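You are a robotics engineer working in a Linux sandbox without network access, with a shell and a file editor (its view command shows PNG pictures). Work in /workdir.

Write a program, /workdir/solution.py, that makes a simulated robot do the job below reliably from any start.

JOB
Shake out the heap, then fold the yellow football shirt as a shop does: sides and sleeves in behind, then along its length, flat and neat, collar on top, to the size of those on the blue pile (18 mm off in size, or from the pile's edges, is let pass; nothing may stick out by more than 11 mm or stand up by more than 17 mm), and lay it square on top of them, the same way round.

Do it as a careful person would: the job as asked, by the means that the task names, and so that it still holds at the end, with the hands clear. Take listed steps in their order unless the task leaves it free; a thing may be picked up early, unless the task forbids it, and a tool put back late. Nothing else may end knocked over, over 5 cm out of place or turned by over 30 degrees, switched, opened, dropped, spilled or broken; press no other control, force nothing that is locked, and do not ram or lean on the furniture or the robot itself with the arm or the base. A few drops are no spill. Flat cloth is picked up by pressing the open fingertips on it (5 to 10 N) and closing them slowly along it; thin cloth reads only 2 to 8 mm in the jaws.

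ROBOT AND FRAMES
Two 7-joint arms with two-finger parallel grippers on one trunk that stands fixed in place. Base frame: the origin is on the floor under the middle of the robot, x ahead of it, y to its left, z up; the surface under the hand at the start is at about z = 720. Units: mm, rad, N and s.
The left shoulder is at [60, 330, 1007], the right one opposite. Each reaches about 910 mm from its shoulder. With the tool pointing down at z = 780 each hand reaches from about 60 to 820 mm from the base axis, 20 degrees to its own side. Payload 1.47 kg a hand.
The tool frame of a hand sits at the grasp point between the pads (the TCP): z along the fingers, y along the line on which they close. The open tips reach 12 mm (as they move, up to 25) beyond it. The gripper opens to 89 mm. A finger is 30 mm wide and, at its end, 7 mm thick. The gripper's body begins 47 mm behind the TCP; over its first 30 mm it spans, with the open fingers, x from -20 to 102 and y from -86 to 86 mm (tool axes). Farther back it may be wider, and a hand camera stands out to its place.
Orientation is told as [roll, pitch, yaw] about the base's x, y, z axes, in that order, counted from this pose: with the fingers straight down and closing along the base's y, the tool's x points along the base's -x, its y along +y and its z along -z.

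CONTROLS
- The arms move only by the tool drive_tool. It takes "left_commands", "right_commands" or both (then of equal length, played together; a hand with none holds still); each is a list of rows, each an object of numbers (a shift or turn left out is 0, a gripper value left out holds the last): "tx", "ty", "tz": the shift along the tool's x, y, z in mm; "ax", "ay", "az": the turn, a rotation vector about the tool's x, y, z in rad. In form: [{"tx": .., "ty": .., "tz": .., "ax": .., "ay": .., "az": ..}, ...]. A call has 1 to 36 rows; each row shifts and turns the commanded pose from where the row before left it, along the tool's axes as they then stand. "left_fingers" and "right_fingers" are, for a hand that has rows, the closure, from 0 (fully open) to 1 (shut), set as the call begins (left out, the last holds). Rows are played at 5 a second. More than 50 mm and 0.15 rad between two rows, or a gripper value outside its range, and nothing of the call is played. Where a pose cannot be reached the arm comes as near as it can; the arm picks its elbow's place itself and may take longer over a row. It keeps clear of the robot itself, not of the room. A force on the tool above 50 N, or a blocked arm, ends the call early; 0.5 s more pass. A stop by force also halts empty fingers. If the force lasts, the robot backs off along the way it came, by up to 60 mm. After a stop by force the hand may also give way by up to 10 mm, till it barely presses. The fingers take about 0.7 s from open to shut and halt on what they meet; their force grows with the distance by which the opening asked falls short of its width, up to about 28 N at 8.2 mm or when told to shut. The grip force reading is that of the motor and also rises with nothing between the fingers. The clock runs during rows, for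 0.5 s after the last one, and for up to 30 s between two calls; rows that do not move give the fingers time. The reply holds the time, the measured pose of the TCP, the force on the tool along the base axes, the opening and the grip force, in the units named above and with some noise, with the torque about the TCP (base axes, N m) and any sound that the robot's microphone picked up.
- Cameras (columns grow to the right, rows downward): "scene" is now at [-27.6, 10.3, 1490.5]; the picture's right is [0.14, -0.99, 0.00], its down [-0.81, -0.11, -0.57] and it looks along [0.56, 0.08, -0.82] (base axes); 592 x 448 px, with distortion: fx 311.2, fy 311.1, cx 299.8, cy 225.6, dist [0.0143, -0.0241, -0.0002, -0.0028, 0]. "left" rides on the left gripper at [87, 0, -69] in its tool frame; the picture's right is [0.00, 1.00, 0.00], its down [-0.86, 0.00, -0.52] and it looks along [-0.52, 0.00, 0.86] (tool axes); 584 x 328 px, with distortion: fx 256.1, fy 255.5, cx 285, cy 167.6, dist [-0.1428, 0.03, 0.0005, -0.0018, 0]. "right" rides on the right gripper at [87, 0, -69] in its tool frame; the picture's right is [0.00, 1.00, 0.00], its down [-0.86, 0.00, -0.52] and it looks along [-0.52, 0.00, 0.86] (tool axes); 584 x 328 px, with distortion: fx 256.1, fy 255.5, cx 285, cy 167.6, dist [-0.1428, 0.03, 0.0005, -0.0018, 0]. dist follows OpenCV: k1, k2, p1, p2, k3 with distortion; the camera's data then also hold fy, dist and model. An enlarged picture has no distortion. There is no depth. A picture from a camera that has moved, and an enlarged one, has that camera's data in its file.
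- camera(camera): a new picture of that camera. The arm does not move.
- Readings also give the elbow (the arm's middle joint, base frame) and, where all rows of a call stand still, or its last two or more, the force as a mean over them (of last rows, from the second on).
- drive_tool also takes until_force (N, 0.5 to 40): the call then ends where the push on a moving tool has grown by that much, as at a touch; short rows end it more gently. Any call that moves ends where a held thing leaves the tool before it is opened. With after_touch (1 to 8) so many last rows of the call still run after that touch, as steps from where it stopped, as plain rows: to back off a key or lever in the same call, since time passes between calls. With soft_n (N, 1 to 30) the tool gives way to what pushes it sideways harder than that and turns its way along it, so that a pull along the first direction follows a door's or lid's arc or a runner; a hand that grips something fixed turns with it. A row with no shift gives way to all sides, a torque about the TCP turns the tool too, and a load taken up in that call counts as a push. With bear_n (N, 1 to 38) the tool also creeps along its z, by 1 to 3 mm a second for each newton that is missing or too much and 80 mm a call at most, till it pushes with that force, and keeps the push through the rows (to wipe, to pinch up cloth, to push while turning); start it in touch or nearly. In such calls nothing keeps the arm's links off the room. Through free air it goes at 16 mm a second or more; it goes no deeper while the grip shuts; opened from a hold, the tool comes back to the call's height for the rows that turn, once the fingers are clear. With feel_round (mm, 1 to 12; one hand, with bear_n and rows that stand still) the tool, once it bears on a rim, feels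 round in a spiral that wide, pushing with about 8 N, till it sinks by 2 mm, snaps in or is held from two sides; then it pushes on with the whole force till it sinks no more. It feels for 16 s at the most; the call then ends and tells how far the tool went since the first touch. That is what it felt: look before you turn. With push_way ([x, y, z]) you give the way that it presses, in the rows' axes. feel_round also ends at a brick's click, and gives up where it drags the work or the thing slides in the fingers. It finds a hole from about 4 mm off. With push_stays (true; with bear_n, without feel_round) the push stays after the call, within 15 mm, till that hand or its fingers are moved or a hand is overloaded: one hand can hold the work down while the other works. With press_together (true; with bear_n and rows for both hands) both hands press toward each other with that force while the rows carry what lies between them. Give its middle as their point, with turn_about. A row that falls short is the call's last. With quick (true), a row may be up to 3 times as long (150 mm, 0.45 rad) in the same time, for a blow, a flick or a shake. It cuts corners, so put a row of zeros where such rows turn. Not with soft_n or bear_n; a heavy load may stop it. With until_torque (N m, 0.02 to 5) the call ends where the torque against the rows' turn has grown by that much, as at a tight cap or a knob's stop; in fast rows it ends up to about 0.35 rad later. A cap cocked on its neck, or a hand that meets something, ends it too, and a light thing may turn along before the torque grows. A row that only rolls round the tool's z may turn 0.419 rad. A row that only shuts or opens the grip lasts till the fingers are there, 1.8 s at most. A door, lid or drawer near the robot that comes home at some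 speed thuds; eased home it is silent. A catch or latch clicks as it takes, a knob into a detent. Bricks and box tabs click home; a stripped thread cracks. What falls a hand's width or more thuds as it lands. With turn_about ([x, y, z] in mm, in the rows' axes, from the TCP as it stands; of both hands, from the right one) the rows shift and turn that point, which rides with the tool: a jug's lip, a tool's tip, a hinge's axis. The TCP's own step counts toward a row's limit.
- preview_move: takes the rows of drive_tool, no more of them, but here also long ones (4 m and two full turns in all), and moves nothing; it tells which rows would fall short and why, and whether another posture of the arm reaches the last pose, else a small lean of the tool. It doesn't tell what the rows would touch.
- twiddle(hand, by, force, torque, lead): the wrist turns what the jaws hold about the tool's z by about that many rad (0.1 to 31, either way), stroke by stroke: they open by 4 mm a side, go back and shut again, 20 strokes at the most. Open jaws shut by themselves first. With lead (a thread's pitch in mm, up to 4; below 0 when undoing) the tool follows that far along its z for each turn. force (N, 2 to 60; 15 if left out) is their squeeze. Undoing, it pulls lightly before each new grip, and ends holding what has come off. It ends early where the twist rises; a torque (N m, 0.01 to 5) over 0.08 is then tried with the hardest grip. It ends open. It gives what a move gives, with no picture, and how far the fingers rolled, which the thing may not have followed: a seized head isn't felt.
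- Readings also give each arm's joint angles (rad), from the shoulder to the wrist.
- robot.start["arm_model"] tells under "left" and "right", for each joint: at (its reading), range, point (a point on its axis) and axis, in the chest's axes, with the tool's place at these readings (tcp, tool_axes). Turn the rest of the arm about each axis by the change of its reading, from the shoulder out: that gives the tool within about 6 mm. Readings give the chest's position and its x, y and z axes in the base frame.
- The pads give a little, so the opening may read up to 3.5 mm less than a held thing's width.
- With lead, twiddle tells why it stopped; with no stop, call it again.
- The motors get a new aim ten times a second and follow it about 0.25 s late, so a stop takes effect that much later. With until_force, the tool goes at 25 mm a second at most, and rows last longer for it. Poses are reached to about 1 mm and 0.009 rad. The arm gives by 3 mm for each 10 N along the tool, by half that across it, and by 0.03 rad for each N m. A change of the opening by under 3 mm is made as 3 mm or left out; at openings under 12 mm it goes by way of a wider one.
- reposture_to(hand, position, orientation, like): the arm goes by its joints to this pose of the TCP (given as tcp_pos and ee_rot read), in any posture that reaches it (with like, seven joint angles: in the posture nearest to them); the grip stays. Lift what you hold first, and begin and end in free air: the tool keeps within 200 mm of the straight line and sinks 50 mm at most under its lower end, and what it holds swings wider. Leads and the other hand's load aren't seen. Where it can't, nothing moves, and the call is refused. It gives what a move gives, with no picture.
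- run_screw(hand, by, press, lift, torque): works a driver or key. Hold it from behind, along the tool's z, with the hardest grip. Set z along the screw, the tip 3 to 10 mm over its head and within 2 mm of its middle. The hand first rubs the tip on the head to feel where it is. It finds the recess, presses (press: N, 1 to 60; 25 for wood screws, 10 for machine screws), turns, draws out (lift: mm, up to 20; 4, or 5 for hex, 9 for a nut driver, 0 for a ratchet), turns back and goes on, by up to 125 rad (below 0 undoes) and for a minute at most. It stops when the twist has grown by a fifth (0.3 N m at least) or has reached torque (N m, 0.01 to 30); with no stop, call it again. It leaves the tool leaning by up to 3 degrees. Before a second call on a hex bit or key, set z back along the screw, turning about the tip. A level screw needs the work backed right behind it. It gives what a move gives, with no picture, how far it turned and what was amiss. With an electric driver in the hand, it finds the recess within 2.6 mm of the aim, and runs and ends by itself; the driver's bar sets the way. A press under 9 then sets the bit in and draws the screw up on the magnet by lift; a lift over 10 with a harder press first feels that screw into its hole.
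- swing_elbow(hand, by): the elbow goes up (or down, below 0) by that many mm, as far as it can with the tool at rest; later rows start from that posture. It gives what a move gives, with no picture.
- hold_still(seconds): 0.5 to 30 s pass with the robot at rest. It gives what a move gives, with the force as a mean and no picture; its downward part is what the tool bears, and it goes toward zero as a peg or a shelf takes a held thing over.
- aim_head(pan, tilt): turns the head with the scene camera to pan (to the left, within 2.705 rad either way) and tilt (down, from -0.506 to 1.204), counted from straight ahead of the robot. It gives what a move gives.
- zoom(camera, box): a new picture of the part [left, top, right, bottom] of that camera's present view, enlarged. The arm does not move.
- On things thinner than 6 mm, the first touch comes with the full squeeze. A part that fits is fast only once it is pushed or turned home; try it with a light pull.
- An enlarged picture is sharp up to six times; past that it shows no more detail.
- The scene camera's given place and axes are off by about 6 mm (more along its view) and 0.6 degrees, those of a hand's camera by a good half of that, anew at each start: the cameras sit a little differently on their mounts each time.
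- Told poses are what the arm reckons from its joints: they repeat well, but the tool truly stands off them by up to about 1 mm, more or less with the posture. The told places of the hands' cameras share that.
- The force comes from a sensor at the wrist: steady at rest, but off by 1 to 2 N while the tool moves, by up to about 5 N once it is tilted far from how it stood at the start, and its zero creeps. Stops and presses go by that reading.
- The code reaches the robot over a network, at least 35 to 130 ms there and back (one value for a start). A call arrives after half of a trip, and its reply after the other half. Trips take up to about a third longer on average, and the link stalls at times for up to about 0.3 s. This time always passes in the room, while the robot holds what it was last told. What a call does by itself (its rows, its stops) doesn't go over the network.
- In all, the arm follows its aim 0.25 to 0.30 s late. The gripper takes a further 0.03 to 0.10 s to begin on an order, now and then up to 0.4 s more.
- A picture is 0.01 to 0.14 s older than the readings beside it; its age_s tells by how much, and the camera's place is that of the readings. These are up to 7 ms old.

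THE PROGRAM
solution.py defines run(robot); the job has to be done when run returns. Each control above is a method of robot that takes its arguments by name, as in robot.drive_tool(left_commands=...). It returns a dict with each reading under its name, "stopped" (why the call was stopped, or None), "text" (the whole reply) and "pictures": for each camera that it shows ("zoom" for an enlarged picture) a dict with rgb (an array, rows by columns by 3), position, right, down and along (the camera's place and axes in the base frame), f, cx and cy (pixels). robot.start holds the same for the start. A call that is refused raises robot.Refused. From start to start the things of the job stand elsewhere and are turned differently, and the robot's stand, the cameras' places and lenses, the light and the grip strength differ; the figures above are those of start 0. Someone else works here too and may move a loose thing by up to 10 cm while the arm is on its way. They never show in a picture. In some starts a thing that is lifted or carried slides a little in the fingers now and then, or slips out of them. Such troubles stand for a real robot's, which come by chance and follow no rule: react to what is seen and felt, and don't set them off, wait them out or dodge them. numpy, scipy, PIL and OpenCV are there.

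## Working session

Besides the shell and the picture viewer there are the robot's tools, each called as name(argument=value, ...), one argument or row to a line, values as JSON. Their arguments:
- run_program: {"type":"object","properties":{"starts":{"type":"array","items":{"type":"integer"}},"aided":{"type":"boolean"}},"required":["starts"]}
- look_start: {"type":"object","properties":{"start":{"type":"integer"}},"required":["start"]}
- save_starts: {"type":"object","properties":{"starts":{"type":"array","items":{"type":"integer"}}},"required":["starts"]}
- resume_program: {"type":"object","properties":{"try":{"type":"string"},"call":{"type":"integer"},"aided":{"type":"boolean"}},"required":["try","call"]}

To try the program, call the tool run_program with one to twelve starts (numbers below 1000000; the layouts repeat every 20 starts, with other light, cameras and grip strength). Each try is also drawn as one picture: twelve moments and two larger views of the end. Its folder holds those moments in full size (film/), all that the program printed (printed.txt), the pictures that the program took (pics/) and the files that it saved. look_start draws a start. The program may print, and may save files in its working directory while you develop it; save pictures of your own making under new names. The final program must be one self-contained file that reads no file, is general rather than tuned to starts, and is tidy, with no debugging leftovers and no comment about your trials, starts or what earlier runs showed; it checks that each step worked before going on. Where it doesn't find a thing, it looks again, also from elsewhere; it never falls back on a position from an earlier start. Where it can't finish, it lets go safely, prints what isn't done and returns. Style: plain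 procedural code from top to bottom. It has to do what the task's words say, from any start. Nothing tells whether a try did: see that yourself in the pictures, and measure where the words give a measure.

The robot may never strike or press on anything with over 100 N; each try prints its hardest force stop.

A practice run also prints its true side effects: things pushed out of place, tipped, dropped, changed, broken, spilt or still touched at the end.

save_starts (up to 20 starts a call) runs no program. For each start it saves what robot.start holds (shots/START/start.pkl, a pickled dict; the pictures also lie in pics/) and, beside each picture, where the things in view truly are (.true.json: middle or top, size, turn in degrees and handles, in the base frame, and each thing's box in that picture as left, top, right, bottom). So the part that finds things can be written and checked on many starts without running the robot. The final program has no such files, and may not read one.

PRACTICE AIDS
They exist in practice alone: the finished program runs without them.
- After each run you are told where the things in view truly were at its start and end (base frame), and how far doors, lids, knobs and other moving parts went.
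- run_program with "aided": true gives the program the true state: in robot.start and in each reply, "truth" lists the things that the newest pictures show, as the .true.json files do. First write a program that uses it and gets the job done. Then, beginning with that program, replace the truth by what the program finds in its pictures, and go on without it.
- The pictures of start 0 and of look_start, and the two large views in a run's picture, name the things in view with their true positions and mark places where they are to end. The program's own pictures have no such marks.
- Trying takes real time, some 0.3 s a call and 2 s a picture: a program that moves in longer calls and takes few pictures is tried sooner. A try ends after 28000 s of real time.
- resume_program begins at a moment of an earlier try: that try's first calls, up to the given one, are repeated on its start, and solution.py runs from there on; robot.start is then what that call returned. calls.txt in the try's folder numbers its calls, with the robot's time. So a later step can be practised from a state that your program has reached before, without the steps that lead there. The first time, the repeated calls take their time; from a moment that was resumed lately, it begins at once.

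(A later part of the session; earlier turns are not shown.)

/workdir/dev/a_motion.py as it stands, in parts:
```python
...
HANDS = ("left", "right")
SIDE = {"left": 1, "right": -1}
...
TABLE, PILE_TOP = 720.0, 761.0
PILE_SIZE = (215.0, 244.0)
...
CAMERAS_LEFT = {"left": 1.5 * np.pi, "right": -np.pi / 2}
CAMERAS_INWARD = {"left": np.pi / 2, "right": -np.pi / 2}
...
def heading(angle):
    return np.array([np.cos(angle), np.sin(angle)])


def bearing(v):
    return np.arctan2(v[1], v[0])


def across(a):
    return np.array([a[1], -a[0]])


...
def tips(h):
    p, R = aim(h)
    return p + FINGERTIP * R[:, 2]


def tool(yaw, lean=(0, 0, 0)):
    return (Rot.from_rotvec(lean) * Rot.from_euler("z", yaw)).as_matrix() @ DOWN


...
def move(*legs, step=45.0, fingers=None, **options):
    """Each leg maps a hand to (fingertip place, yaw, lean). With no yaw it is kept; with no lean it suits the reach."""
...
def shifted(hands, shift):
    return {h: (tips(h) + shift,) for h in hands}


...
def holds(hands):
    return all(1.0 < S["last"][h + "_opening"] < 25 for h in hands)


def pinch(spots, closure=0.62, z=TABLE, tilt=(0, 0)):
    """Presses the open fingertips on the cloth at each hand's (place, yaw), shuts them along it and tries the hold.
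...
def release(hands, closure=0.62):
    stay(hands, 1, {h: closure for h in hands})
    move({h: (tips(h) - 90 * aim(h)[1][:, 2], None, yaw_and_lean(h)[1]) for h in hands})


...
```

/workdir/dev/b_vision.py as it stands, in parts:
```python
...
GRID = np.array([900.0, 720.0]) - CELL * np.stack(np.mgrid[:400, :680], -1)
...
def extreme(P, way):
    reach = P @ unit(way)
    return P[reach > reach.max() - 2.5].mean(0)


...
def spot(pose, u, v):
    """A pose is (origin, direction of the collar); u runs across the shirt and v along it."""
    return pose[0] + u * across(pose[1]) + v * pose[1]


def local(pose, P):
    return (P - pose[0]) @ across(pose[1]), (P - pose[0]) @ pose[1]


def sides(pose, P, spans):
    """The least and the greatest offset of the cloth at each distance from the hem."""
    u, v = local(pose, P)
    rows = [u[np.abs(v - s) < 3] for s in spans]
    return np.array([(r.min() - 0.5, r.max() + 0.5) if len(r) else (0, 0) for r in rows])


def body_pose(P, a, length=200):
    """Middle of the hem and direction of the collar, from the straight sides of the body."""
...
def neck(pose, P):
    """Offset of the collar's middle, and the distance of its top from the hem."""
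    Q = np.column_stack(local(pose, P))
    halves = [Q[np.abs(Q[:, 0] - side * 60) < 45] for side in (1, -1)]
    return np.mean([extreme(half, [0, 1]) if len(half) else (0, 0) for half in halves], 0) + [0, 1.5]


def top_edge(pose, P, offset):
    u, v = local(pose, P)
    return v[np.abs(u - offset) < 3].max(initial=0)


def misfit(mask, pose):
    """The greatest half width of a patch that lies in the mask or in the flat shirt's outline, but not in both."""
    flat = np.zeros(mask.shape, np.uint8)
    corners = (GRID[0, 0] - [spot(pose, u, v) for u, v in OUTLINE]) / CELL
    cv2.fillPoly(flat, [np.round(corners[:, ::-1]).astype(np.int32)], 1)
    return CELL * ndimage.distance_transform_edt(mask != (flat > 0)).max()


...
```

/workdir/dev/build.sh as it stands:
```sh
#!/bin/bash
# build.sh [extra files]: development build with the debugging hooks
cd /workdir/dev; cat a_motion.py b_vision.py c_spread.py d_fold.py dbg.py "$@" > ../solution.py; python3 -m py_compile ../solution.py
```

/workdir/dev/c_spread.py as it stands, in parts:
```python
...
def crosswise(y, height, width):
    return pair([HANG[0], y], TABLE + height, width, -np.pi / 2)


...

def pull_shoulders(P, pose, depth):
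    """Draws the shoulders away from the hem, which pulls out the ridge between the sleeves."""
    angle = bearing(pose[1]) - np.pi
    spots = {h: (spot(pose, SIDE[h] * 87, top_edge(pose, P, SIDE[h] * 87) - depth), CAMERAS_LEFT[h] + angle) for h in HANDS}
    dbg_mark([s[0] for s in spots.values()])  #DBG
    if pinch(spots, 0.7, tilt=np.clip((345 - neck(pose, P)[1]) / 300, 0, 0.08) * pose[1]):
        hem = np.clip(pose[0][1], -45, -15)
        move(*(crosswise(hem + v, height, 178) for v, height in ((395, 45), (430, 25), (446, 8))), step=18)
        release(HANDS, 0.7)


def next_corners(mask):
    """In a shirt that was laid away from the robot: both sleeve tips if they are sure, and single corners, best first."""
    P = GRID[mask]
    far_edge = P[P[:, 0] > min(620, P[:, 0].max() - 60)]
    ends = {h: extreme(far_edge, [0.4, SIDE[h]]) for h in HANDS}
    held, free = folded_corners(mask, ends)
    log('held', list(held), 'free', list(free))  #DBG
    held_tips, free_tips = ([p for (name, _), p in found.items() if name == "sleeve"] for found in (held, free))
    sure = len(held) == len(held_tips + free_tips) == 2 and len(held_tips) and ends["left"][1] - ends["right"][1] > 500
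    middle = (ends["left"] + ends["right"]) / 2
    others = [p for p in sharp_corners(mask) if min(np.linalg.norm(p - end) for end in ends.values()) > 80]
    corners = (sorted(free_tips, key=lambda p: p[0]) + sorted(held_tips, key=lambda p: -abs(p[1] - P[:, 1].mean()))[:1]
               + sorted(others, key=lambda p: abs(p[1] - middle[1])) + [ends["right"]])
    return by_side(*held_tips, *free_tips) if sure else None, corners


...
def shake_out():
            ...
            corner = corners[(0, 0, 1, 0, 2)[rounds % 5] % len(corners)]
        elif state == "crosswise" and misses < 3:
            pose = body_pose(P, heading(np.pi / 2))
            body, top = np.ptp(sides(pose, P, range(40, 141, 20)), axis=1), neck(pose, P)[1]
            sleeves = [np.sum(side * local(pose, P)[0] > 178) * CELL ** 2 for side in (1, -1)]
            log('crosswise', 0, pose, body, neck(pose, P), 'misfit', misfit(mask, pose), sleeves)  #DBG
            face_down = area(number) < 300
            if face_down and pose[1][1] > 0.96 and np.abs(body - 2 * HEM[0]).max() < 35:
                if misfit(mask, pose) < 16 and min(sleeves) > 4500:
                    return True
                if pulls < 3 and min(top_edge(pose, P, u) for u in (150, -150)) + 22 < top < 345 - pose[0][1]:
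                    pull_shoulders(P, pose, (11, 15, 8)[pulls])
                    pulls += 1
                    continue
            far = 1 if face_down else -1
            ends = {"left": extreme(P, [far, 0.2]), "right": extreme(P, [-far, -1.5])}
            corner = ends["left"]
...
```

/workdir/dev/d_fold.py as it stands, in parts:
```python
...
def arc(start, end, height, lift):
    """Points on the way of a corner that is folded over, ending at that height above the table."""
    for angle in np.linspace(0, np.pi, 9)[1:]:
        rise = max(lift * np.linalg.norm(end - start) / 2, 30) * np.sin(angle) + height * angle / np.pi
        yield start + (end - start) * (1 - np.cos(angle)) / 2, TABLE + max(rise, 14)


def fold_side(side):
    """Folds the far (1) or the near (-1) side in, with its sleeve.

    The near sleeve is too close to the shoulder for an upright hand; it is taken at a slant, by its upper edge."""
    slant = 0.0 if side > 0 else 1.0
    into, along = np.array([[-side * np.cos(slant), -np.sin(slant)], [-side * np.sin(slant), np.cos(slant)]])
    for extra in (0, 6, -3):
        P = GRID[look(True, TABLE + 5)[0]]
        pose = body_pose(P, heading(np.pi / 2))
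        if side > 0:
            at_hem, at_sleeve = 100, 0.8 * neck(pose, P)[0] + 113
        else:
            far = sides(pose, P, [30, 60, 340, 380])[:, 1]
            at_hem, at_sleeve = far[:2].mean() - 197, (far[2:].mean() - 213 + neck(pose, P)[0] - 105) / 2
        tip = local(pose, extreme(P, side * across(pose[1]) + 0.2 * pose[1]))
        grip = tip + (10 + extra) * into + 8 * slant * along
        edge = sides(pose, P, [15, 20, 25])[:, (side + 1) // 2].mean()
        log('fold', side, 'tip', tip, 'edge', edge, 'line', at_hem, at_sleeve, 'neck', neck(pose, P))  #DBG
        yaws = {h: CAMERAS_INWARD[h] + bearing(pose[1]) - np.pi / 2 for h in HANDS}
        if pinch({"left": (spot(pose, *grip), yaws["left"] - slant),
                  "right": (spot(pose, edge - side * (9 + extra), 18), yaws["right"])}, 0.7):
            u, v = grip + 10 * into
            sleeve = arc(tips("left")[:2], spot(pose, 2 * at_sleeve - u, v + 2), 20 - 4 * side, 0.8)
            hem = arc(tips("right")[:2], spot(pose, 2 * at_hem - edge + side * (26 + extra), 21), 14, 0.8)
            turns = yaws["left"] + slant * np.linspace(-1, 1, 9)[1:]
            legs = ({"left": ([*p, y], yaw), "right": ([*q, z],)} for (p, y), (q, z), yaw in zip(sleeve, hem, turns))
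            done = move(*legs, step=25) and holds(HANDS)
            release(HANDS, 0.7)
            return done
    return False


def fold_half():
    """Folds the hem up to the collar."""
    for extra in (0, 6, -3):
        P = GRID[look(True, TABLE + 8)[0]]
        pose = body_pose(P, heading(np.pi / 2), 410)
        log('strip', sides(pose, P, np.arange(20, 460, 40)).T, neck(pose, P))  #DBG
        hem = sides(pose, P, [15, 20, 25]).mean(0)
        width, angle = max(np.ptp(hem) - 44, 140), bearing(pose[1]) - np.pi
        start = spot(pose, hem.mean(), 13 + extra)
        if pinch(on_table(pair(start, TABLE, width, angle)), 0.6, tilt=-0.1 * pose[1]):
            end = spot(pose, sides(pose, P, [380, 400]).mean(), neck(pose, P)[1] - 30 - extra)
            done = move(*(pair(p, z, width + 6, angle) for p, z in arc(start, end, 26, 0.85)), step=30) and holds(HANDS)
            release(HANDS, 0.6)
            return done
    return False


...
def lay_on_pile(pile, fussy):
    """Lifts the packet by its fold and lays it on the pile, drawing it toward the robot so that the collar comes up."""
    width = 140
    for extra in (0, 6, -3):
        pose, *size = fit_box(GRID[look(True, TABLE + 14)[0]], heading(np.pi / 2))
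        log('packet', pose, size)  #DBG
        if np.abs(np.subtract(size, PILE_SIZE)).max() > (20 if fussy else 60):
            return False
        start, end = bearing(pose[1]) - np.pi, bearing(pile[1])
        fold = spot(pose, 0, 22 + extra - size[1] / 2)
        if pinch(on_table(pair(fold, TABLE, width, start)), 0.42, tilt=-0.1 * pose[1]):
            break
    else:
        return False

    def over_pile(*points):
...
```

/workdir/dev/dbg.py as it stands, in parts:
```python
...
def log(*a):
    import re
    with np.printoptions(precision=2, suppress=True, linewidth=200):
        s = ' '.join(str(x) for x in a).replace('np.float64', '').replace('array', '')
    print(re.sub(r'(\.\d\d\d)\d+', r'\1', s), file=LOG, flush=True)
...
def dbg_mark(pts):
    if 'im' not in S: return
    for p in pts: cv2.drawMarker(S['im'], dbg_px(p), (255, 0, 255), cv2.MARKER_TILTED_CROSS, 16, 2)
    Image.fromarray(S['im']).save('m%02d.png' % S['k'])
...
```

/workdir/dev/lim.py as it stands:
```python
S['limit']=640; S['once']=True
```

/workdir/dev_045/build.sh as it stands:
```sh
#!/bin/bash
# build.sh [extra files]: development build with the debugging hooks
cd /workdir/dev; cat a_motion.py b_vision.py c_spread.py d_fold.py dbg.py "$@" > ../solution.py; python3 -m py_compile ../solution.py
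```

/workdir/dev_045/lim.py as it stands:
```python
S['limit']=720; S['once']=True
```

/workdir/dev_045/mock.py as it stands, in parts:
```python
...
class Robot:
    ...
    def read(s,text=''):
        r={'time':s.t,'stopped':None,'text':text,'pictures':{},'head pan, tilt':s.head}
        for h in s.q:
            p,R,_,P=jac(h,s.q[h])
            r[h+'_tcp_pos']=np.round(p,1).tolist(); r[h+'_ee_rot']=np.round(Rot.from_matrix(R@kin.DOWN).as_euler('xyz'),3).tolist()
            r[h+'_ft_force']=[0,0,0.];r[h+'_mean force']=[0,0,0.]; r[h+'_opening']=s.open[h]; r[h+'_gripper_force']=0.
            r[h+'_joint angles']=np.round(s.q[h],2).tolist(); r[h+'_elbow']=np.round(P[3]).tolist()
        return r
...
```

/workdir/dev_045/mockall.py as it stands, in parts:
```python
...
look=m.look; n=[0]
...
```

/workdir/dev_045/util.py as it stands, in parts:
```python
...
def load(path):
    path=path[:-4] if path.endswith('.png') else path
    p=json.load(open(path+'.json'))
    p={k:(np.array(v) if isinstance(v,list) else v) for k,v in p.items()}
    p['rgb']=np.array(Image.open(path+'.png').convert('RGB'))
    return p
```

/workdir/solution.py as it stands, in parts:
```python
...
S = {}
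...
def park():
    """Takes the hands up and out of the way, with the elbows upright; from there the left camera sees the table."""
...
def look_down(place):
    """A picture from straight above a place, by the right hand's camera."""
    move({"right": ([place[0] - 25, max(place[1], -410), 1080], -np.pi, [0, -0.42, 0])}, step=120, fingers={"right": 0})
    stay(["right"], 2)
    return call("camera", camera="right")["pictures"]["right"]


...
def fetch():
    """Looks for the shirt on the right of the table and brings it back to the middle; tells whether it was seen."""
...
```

View /tmp/s.png

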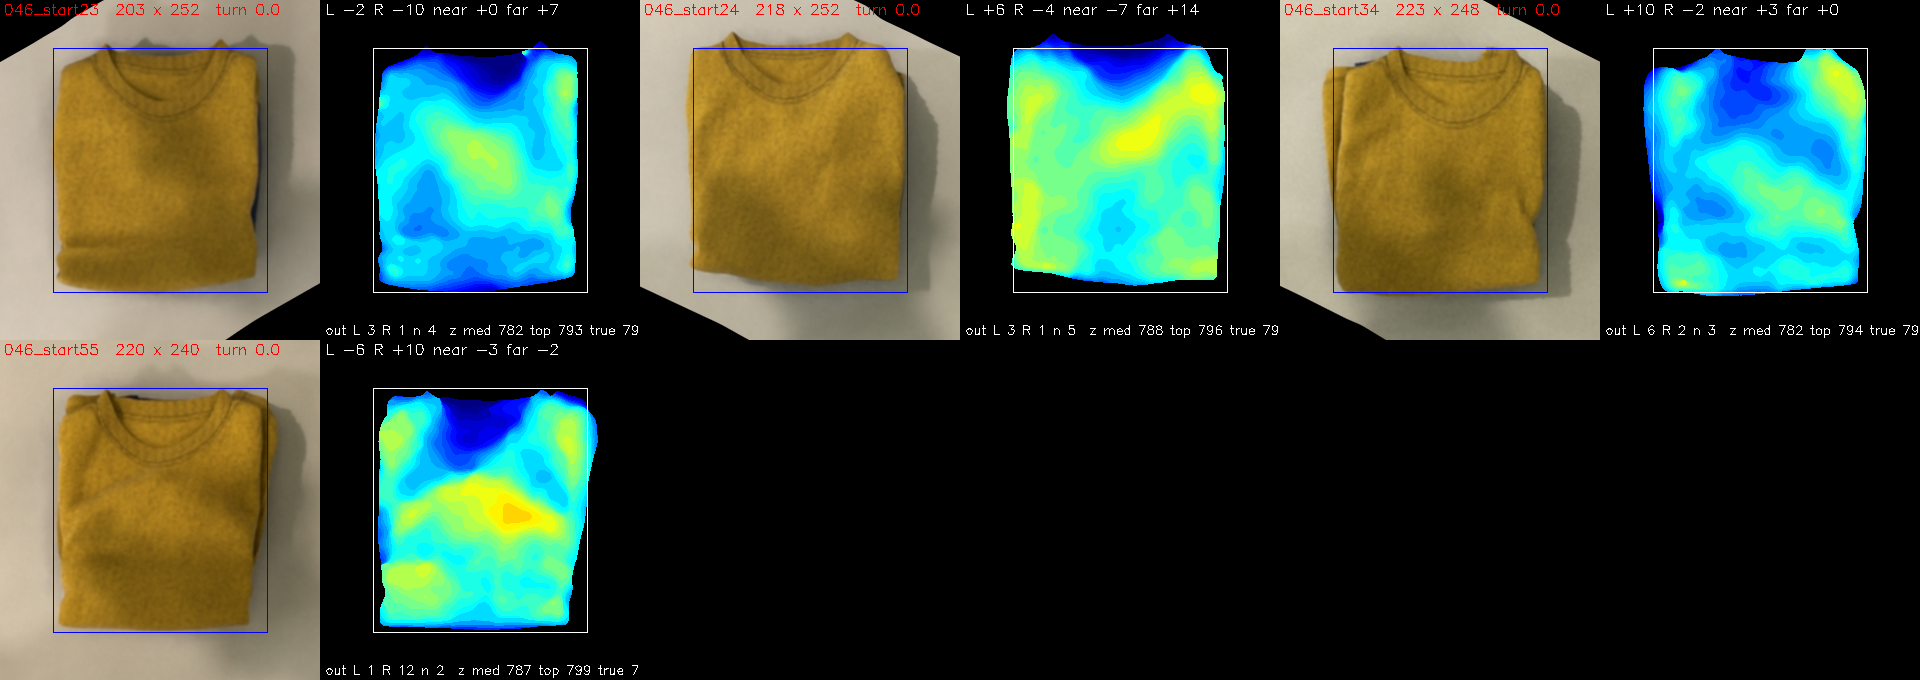

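```bash
cd /workdir; cp -r dev dev_055; cd dev; python3 - <<'E'
s=open('c_spread.py').read()
old=s[s.index('def pull_shoulders'):s.index('def next_corners')]
new='''def pull_shoulders(P, pose, depth):
    """Draws the shoulders away from the hem, which pulls out the ridge between the sleeves."""
    angle, offset = bearing(pose[1]) - np.pi, np.clip(87 + (neck(pose, P)[1] - 310) / 2, 87, 102)
    spots = {h: (spot(pose, SIDE[h] * offset, top_edge(pose, P, SIDE[h] * offset) - depth), CAMERAS_LEFT[h] + angle) for h in HANDS}
    dbg_mark([s[0] for s in spots.values()])  #DBG
    if pinch(spots, 0.7, tilt=0.08 * pose[1]):
        end = np.clip(pose[0][1], -45, -15) + 446 - 0.53 * (offset - 87)
        move(*(crosswise(end - short, height, 2 * offset + 4) for short, height in ((51, 45), (16, 25), (0, 8))), step=18)
        release(HANDS, 0.7)


'''
s=s.replace(old,new)
s=s.replace("misfit(mask, pose) < 16 and min(sleeves) > 4500","misfit(mask, pose) < 20 and min(sleeves) > 4000")
open('c_spread.py','w').write(s)

s=open('d_fold.py').read()
old=s[s.index('def fold_side'):s.index('def fold_half')]
new='''def fold_side(side):
    """Folds the far (1) or the near (-1) side in, with its sleeve, so that the strip narrows a little toward the hem.

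    The near sleeve is too close to the shoulder for an upright hand; it is taken at a slant, by its upper edge."""
    slant, lift, height, drift = (0.0, 0.8, 16, 2) if side > 0 else (1.0, 0.6, 30, -10)
    into = np.array([-side * np.cos(slant), -np.sin(slant)])
    for extra in (0, 6, -3):
        P = GRID[look(True, TABLE + 5)[0]]
        pose = body_pose(P, heading(np.pi / 2))
        if side > 0:
            at_hem, at_sleeve = 95, 0.8 * neck(pose, P)[0] + 106
        else:
            far = sides(pose, P, [30, 60, 340, 380])[:, 1]
            at_hem, at_sleeve = far[:2].mean() - 192, (far[2:].mean() + neck(pose, P)[0]) / 2 - 179
        tip = local(pose, extreme(P, side * across(pose[1]) + 0.2 * pose[1]))
        grip = tip + (10 + extra) * into
        edge = sides(pose, P, [15, 20, 25])[:, (side + 1) // 2].mean()
        log('fold', side, 'tip', tip, 'edge', edge, 'line', at_hem, at_sleeve, 'neck', neck(pose, P))  #DBG
        yaws = {h: CAMERAS_INWARD[h] + bearing(pose[1]) - np.pi / 2 for h in HANDS}
        if pinch({"left": (spot(pose, *grip), yaws["left"] - slant),
                  "right": (spot(pose, edge - side * (9 + extra), 18), yaws["right"])}, 0.7):
            u, v = grip + 10 * into
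            sleeve = arc(tips("left")[:2], spot(pose, 2 * at_sleeve - u, v + drift), height, lift)
            hem = arc(tips("right")[:2], spot(pose, 2 * at_hem - edge + side * (26 + extra), 21), 14, 0.85)
            turns = yaws["left"] + slant * np.linspace(-1, 1, 9)[1:]
            legs = ({"left": ([*p, y], yaw), "right": ([*q, z],)} for (p, y), (q, z), yaw in zip(sleeve, hem, turns))
            done = move(*legs, step=25) and holds(HANDS)
            if done and side < 0:
                # The leading finger brushes the sleeve out flat as the jaws open.
                ahead = np.array([*heading(turns[-1] - np.pi / 2), 0])
                move(shifted(["left"], 14 * ahead), step=5, fingers={"left": 0.7})
                move(shifted(["left"], 38 * ahead - [0, 0, 10]), step=12)
            release(HANDS, 0.7)
            return done
    return False


'''
s=s.replace(old,new)
s=s.replace("""        if np.abs(np.subtract(size, PILE_SIZE)).max() > (20 if fussy else 60):
""","""        if np.abs(np.subtract(size, PILE_SIZE) + [5, 0]).max() > (20 if fussy else 60):
""")
open('d_fold.py','w').write(s)
E
python3 - <<'E'
exec(open('/workdir/dev/a_motion.py').read())
yaw=np.pi/2+1.0
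R=tool(yaw); print(R[:,1]*np.sign(R[0,1]), heading(yaw-np.pi/2))
E
cat mockall.py; sed -n 1,200p mock.py | head -130
```

```text
[ 0.54030231  0.84147098 -0.        ] [0.54030231 0.84147098]
import sys; sys.path.insert(0,'/workdir/dev')
import mock, numpy as np, os, importlib.util
from PIL import Image
R='/workdir/runs/040_start17/'
tex=[np.array(Image.open(R+'v%02d.png'%k).convert('RGB')) for k in (1,2,2,3,3,7,8,10,11,12,13,14,14)]
os.system('rm -rf /tmp/mock; mkdir -p /tmp/mock'); os.chdir('/tmp/mock')
spec=importlib.util.spec_from_file_location('sol','/workdir/solution.py'); m=importlib.util.module_from_spec(spec); spec.loader.exec_module(m)
r=mock.Robot(0,tex)
look=m.look; n=[0]
def look2(*a,**k):
    n[0]+=1; r.tex=[tex[min(n[0]-1,len(tex)-1)]]; return look(*a,**k)
m.look=look2
m.find_pile=lambda: (np.array([float(sys.argv[1]),float(sys.argv[2])]), m.heading(np.radians(float(sys.argv[3]))))
m.run(r); print('done',r.n,r.t)
"""Kinematic stand-in for the robot: checks row limits and joint limits, renders a flat picture of the table."""
import sys, os, copy, pickle, importlib.util
import numpy as np, cv2
from PIL import Image
from scipy.spatial.transform import Rotation as Rot
import kin
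class Refused(Exception): pass
def jac(h,q):
    m=kin.D['arm_model'][h]; R=np.eye(3); t=np.zeros(3); P=[];A=[]
    for i in range(7):
        p=np.array(m['point'][i]); a=np.array(m['axis'][i]); a=a/np.linalg.norm(a)
        P.append(R@p+t); A.append(R@a)
        Q=kin.rotm(a,q[i]-m['at'][i]); t=t+R@(p-Q@p); R=R@Q
    e=R@np.array(m['tcp'])+t
    J=np.array([np.r_[np.cross(a,e-p),200*a] for p,a in zip(P,A)]).T
    E=Rot.from_matrix(R@np.array(m['tool_axes']).T).as_matrix()
    return e+[0,0,1007],E,J,np.array(P)+[0,0,1007]
class Robot:
    Refused=Refused
    def __init__(s,start,tex):
        s.start=pickle.load(open(f'/workdir/shots/{start}/start.pkl','rb'))
        s.q={h:np.array(s.start[h+'_joint angles']) for h in ('left','right')}
        s.cmd={h:jac(h,s.q[h])[:2] for h in s.q}; s.open={h:88.8 for h in s.q}; s.t=0; s.tex=tex; s.k=0; s.n=0
        s.head=s.start['head pan, tilt']
    def read(s,text=''):
        r={'time':s.t,'stopped':None,'text':text,'pictures':{},'head pan, tilt':s.head}
        for h in s.q:
            p,R,_,P=jac(h,s.q[h])
            r[h+'_tcp_pos']=np.round(p,1).tolist(); r[h+'_ee_rot']=np.round(Rot.from_matrix(R@kin.DOWN).as_euler('xyz'),3).tolist()
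            r[h+'_ft_force']=[0,0,0.];r[h+'_mean force']=[0,0,0.]; r[h+'_opening']=s.open[h]; r[h+'_gripper_force']=0.
            r[h+'_joint angles']=np.round(s.q[h],2).tolist(); r[h+'_elbow']=np.round(P[3]).tolist()
        return r
    def solve(s,h,p,R):
        q=s.q[h].copy(); rg=np.array(kin.D['arm_model'][h]['range'])
        for it in range(25):
            e,E,J,P=jac(h,q); err=np.r_[p-e,200*Rot.from_matrix(R@E.T).as_rotvec()]
            if np.linalg.norm(err)<0.2: break
            q=np.clip(q+J.T@np.linalg.solve(J@J.T+20*np.eye(6),err),rg[:,0],rg[:,1])
        dq=np.abs(q-s.q[h]).max(); s.q[h]=q
        msg=''
        if np.linalg.norm(err)>3: msg+=f' {h} SHORT {np.linalg.norm(err):.0f} at {np.round(p)} q {np.round(q,2)}'
        if h=='right' and P[2:,1].min()<-480: msg+=f' right arm near WALL {np.round(P[2:,1].min())}'
        if dq>0.6: msg+=f' {h} FAST joint {dq:.2f} at {np.round(p)}'
        return msg
    def drive_tool(s,quick=False,**a):
        s.n+=1; n=0; out=''
        for h in s.q:
            rows=a.get(h+'_commands')
            if not rows: continue
            n=len(rows); assert n<=36
            if h+'_fingers' in a:
                assert 0<=a[h+'_fingers']<=1
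                s.open[h]=max(4.0,88.8*(1-a[h+'_fingers']))
            p,R=s.cmd[h]; first=''
            for r in rows:
                t=np.array([r.get(k,0) for k in('tx','ty','tz')]); w=np.array([r.get(k,0) for k in('ax','ay','az')])
                k=3 if quick else 1
                if np.linalg.norm(t)>50*k or np.linalg.norm(w)>0.15*k: raise Refused(f'row too long {t} {w}')
                p=p+R@t; R=R@Rot.from_rotvec(w).as_matrix()
                m=s.solve(h,p,R); first=first or m
            out+=first
            s.cmd[h]=jac(h,s.q[h])[:2] if first else (p,R)
        s.t+=0.2*n+0.6
        if out: print('call',s.n,out)
        r=s.read()
        if 'bear_n' in a:
            for h in s.q: r[h+'_ft_force']=[0,0,a['bear_n']]
        return r
    def reposture_to(s,hand,position,orientation,like=None):
        s.n+=1; R=Rot.from_euler('xyz',orientation).as_matrix()@kin.DOWN
        q,e=kin.ik(hand,np.array(position,float),R,np.array(like if like is not None else s.q[hand]))
        if e>2: raise Refused('unreachable')
        s.q[hand]=q; s.cmd[hand]=jac(hand,q)[:2]; s.t+=2
        return s.read()
    def hold_still(s,seconds): s.n+=1; s.t+=seconds; return s.read()
    def swing_elbow(s,hand,by): s.n+=1; return s.read()
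    def aim_head(s,pan,tilt): s.n+=1; s.t+=1; return s.read()
    def picture(s,camera):
        pic=dict(s.start['pictures'][camera]); H,W=pic['rgb'].shape[:2]
        if camera!='scene':
            p,R=jac(camera,s.q[camera])[:2]
            pic.update(position=p+R@[87,0,-69],right=R@[0,1,0],down=R@[-.856,0,-.517],along=R@[-.517,0,.856])
        pic['dist']=np.zeros(5)
        return pic,H,W
    def render(s,pic,H,W):
        v,u=np.mgrid[:H,:W]
        d=pic['along']+((u-pic['cx'])/pic['f'])[...,None]*pic['right']+((v-pic['cy'])/pic.get('fy',pic['f']))[...,None]*pic['down']
        P=pic['position']+d*((724-pic['position'][2])/np.minimum(d[...,2],-1e-3))[...,None]
        tex=s.tex[min(max(s.k-1,0),len(s.tex)-1)]; c=2.0*400/tex.shape[0]
        pic['rgb']=cv2.remap(tex,((720-P[...,1])/c).astype(np.float32),((900-P[...,0])/c).astype(np.float32),cv2.INTER_LINEAR,borderValue=(150,150,150))
        return pic
    def camera(s,camera):
        s.n+=1; s.k+=1
        return {'stopped':None,'text':'taken','pictures':{camera:s.render(*s.picture(camera))}}
    def zoom(s,camera,box):
        s.n+=1; pic,H,W=s.picture(camera); l,t,r,b=box
        assert 0<=l<r<=W and 0<=t<b<=H,box
        k=min(W/(r-l),H/(b-t))
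        pic.update(f=pic['f']*k,cx=(pic['cx']-(l+r)/2)*k+W/2,cy=(pic['cy']-(t+b)/2)*k+H/2); pic.pop('fy'); pic.pop('dist')
        return {'stopped':None,'text':'taken','pictures':{'zoom':s.render(pic,H,W)}}
if __name__=='__main__':
    tex=[np.array(Image.open(f).convert('RGB')) for f in sys.argv[2:]]
    os.system('rm -rf /tmp/mock; mkdir -p /tmp/mock'); os.chdir('/tmp/mock')
    spec=importlib.util.spec_from_file_location('sol','/workdir/solution.py'); m=importlib.util.module_from_spec(spec); spec.loader.exec_module(m)
    r=Robot(int(sys.argv[1]),tex); m.run(r); print('done',r.n,'calls',round(r.t),'s')
```

```bash
cd /workdir/dev; echo "S['limit']=1e9" > lim.py; ./build.sh lim.py; python3 - <<'E'
import json,glob,numpy as np
out=[]
for s in range(20):
    fs=glob.glob(f'/workdir/shots/{s}/pics/*scene*.true.json')
    if not fs: print(s,'none'); continue
    t=json.load(open(fs[0])); t=t if isinstance(t,list) else t.get('things',t)
    b=[x for x in t if 'blue' in x['name']]; b=max(b,key=lambda x:x['centre'][2])
    y=[x for x in t if 'yellow' in x['name']][0]
    out.append((s,b['centre'][0],b['centre'][1],(b['yaw']+180)%180-90))
    print(s,b['centre'],b['yaw'],round((b['yaw']+180)%180-90), y['centre'])
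open('/tmp/piles.txt','w').write('\n'.join('%d %d %d %d'%o for o in out)+'\n')
E
```

```text
0 [477.0, -218.0, 751.0] -115.0 -25 [451.0, 50.0, 755.0]
1 [509.0, -215.0, 751.0] -93.0 -3 [451.0, 50.0, 755.0]
2 [458.0, -218.0, 751.0] -99.0 -9 [451.0, 50.0, 755.0]
3 [458.0, -282.0, 751.0] -118.0 -28 [469.0, 70.0, 755.0]
4 [462.0, -209.0, 751.0] -65.0 25 [469.0, 70.0, 755.0]
5 [530.0, -375.0, 751.0] -88.0 2 [469.0, 70.0, 755.0]
6 [490.0, -333.0, 751.0] -107.0 -17 [469.0, 70.0, 755.0]
7 [478.0, -322.0, 751.0] -107.0 -17 [469.0, 70.0, 755.0]
8 [549.0, -232.0, 751.0] -80.0 10 [469.0, 70.0, 755.0]
9 [602.0, -393.0, 751.0] -86.0 4 [469.0, 70.0, 755.0]
10 [485.0, -308.0, 751.0] -83.0 7 [469.0, 70.0, 755.0]
11 [471.0, -205.0, 751.0] -74.0 16 [451.0, 50.0, 755.0]
12 [566.0, -215.0, 751.0] -89.0 1 [469.0, 70.0, 755.0]
13 [560.0, -340.0, 751.0] -105.0 -15 [469.0, 70.0, 755.0]
14 [484.0, -279.0, 751.0] -64.0 26 [451.0, 50.0, 755.0]
15 [446.0, -213.0, 751.0] -91.0 -1 [451.0, 50.0, 755.0]
16 [474.0, -233.0, 751.0] -79.0 11 [469.0, 70.0, 755.0]
17 [436.0, -213.0, 751.0] -65.0 25 [451.0, 50.0, 755.0]
18 [454.0, -230.0, 751.0] -95.0 -5 [451.0, 50.0, 755.0]
19 [548.0, -313.0, 751.0] -95.0 -5 [451.0, 50.0, 755.0]
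```

```bash
cd /workdir/dev; for s in 3 5 6 7 9 13 14 19; do read a x y d < <(grep "^$s " /tmp/piles.txt); echo "== $s $x $y $d"; timeout 100 python3 mockall.py $x $y $d 2>&1 | cut -c1-220 | tail -6; done
```

```text
== 3 458 -282 -28
Not done: the shirt isn't shaken out, folded or laid on the pile
done 1606 1975.3999999999767
== 5 530 -375 2
Not done: the shirt isn't shaken out, folded or laid on the pile
done 1606 1975.7999999999768
== 6 490 -333 -17
Not done: the shirt isn't shaken out, folded or laid on the pile
done 1606 1975.9999999999768
== 7 478 -322 -17
Not done: the shirt isn't shaken out, folded or laid on the pile
done 1606 1975.7999999999768
== 9 602 -393 4
Not done: the shirt isn't shaken out, folded or laid on the pile
done 1606 1975.9999999999768
== 13 560 -340 -15
Not done: the shirt isn't shaken out, folded or laid on the pile
done 1606 1976.5999999999767
== 14 484 -279 26
Not done: the shirt isn't shaken out, folded or laid on the pile
done 1606 1974.9999999999768
== 19 548 -313 -5
Still running in the background as job /tmp/bash_jobs.1000/405c7a86180a (pid 11158).
```

```bash
kill -- -$(cat /tmp/bash_jobs.1000/405c7a86180a/pid) 2>/dev/null; cd /workdir/dev; grep -E '^(look|state|crosswise|fold|packet|faults)' /tmp/mock/log.txt | cut -c1-160 | head -40
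```

```text
look 1 call 4 t 5.0
state heap area 28796.0 number 144.0
look 2 call 18 t 26.200
state lifted area 53188.0 number 1040.0
look 3 call 32 t 47.4
state drawn area 53188.0 number 1040.0
look 4 call 57 t 76.399
state away area 59184.0 number 0.0
look 5 call 71 t 97.999
state drawn area 59184.0 number 0.0
look 6 call 94 t 125.599
state away area 128772.0 number 1972.0
look 7 call 117 t 158.600
state crosswise area 121448.0 number 0.0
crosswise 0 (([487.63, -33.24]), ([0.07, 1.  ])) [348.11 349.83 348.11 348.11 346.11 346.11] [  0.25 351.31] misfit 62.032 [(3720.0), (3596.0)]
look 8 call 130 t 175.200
state crosswise area 167840.0 number 0.0
crosswise 0 (([492.96, -18.27]), ([0.01, 1.  ])) [351.08 349.08 349.08 347.08 345.05 343.08] [-13.8  465.34] misfit 12.0 [(6196.0), (6808.0)]
look 9 call 134 t 180.200
fold 1 tip ((256.694), (361.630)) edge 175.314 line 95 93.913 neck [-15.11 464.4 ]
look 10 call 147 t 198.800
fold -1 tip ((-230.993), (356.043)) edge -133.364 line -59.696 -99.583 neck [ 25.32 471.2 ]
look 11 call 162 t 220.800
look 12 call 177 t 243.800
packet (([499., 336.]), ([0., 1.])) [(203.0), (237.000)]
faults ["the shirt doesn't lie on the pile"]
look 13 call 217 t 291.800
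state heap area 45780.0 number 1480.0
look 14 call 231 t 313.000
state lifted area 45780.0 number 1480.0
look 15 call 245 t 334.200
state drawn area 45780.0 number 1480.0
look 16 call 278 t 369.600
state away area 45780.0 number 1480.0
look 17 call 292 t 390.800
state drawn area 45780.0 number 1480.0
look 18 call 325 t 426.200
state away area 45780.0 number 1480.0
look 19 call 339 t 447.400
state drawn area 45780.0 number 1480.0
```

```bash
cd /workdir/dev; cat > lim.py <<'E'
S['limit'] = 880
_run, _end = run, dbg_end
def dbg_end(pile):
    S['tag'] = str(S.get('ends', '')); S['ends'] = (S.get('ends') or 0) + 1
    _end(pile)
def run(robot):
    _run(robot)
    S['limit'] = 1e9
    log('FETCH TEST')
    log('fetch', fetch()); look()
    pic = look_down([500, -280]); Image.fromarray(pic['rgb']).save('after_fetch.png'); log('blue', S.get('blue'))
    park()
E
./build.sh lim.py; cat > mockfetch.py <<'E'
import sys; sys.path.insert(0,'/workdir/dev')
import mock, numpy as np, os, importlib.util
from PIL import Image
R='/workdir/runs/040_start17/'
t=np.array(Image.open(R+'v14.png').convert('RGB')); t=np.roll(t,290,1)
os.system('rm -rf /tmp/mock; mkdir -p /tmp/mock'); os.chdir('/tmp/mock')
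spec=importlib.util.spec_from_file_location('sol','/workdir/solution.py'); m=importlib.util.module_from_spec(spec); spec.loader.exec_module(m)
r=mock.Robot(0,[t])
m._run=lambda robot: (m.S.update(robot=robot,last=robot.start,aim={}), m.park())
m.run(r); print('done',r.n,r.t)
E
timeout 100 python3 mockfetch.py; grep -v "^      " /tmp/mock/log.txt | cut -c1-150
```

```text
done 24 33.6
  #1 t=2.0 r=0 reposture_to {'hand': 'right', 'like': [0.3, -0.49, 0, 2.15, 0, 1.47, -1.3], 'position': [(380.0), (-230.0), (1086.0)], 'orientation': 
  #2 t=4.0 r=0 reposture_to {'hand': 'left', 'like': [0.2, -0.2, 0, 1.26, -0.08, 1.72, 0.18], 'position': [(470.084), (270.0), (1330.423)], 'orientati
FETCH TEST
  #3 t=6.0 r=0 drive_tool {'right_fingers': 0.0, 'right_commands': 7, 'quick': True} 
  #4 t=7.0 r=0 drive_tool {'right_commands': 2} 
  #5 camera {'camera': 'right'}
  #6 t=8.2 r=0 drive_tool {'right_fingers': 0.4, 'right_commands': 3, 'quick': True} 
  #7 t=9.6 r=0 drive_tool {'right_commands': 4, 'until_force': 3} 
  #8 t=10.8 r=0 drive_tool {'right_fingers': 0.4, 'right_commands': 3, 'quick': True} 
  #9 t=11.8 r=0 drive_tool {'right_commands': 2} 
  #10 t=13.2 r=0 drive_tool {'right_commands': 4, 'bear_n': 6} 
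  #11 t=14.2 r=0 drive_tool {'right_fingers': 1.0, 'right_commands': 2, 'bear_n': 6} 
shut [4.0] [([ 500., -262.,  729.])] [([0., 0., 0.])]
  #12 t=15.0 r=0 drive_tool {'right_commands': 1} 
  #13 t=19.8 r=0 drive_tool {'right_commands': 21, 'quick': True} 
  #14 t=20.6 r=0 drive_tool {'right_fingers': 0.4, 'right_commands': 1} 
  #15 t=21.6 r=0 drive_tool {'right_commands': 2} 
fetch True
  #16 t=23.6 r=0 reposture_to {'hand': 'right', 'like': [0.3, -0.49, 0, 2.15, 0, 1.47, -1.3], 'position': [(380.0), (-230.0), (1086.0)], 'orientation'
  #17 t=25.6 r=0 reposture_to {'hand': 'left', 'like': [0.2, -0.2, 0, 1.26, -0.08, 1.72, 0.18], 'position': [(470.084), (270.0), (1330.423)], 'orienta
  #18 t=26.6 r=0 drive_tool {'left_fingers': 0.0, 'left_commands': 2} 
  #19 camera {'camera': 'left'}
look 1 call 19 t 26.6
  #20 t=28.6 r=1 drive_tool {'right_fingers': 0.0, 'right_commands': 7, 'quick': True} 
  #21 t=29.6 r=1 drive_tool {'right_commands': 2} 
  #22 camera {'camera': 'right'}
blue None
  #23 t=31.6 r=1 reposture_to {'hand': 'left', 'like': [0.2, -0.2, 0, 1.26, -0.08, 1.72, 0.18], 'position': [(470.084), (270.0), (1330.423)], 'orienta
  #24 t=33.6 r=1 reposture_to {'hand': 'right', 'like': [0.3, -0.49, 0, 2.15, 0, 1.47, -1.3], 'position': [(380.0), (-230.0), (1086.0)], 'orientation'
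```

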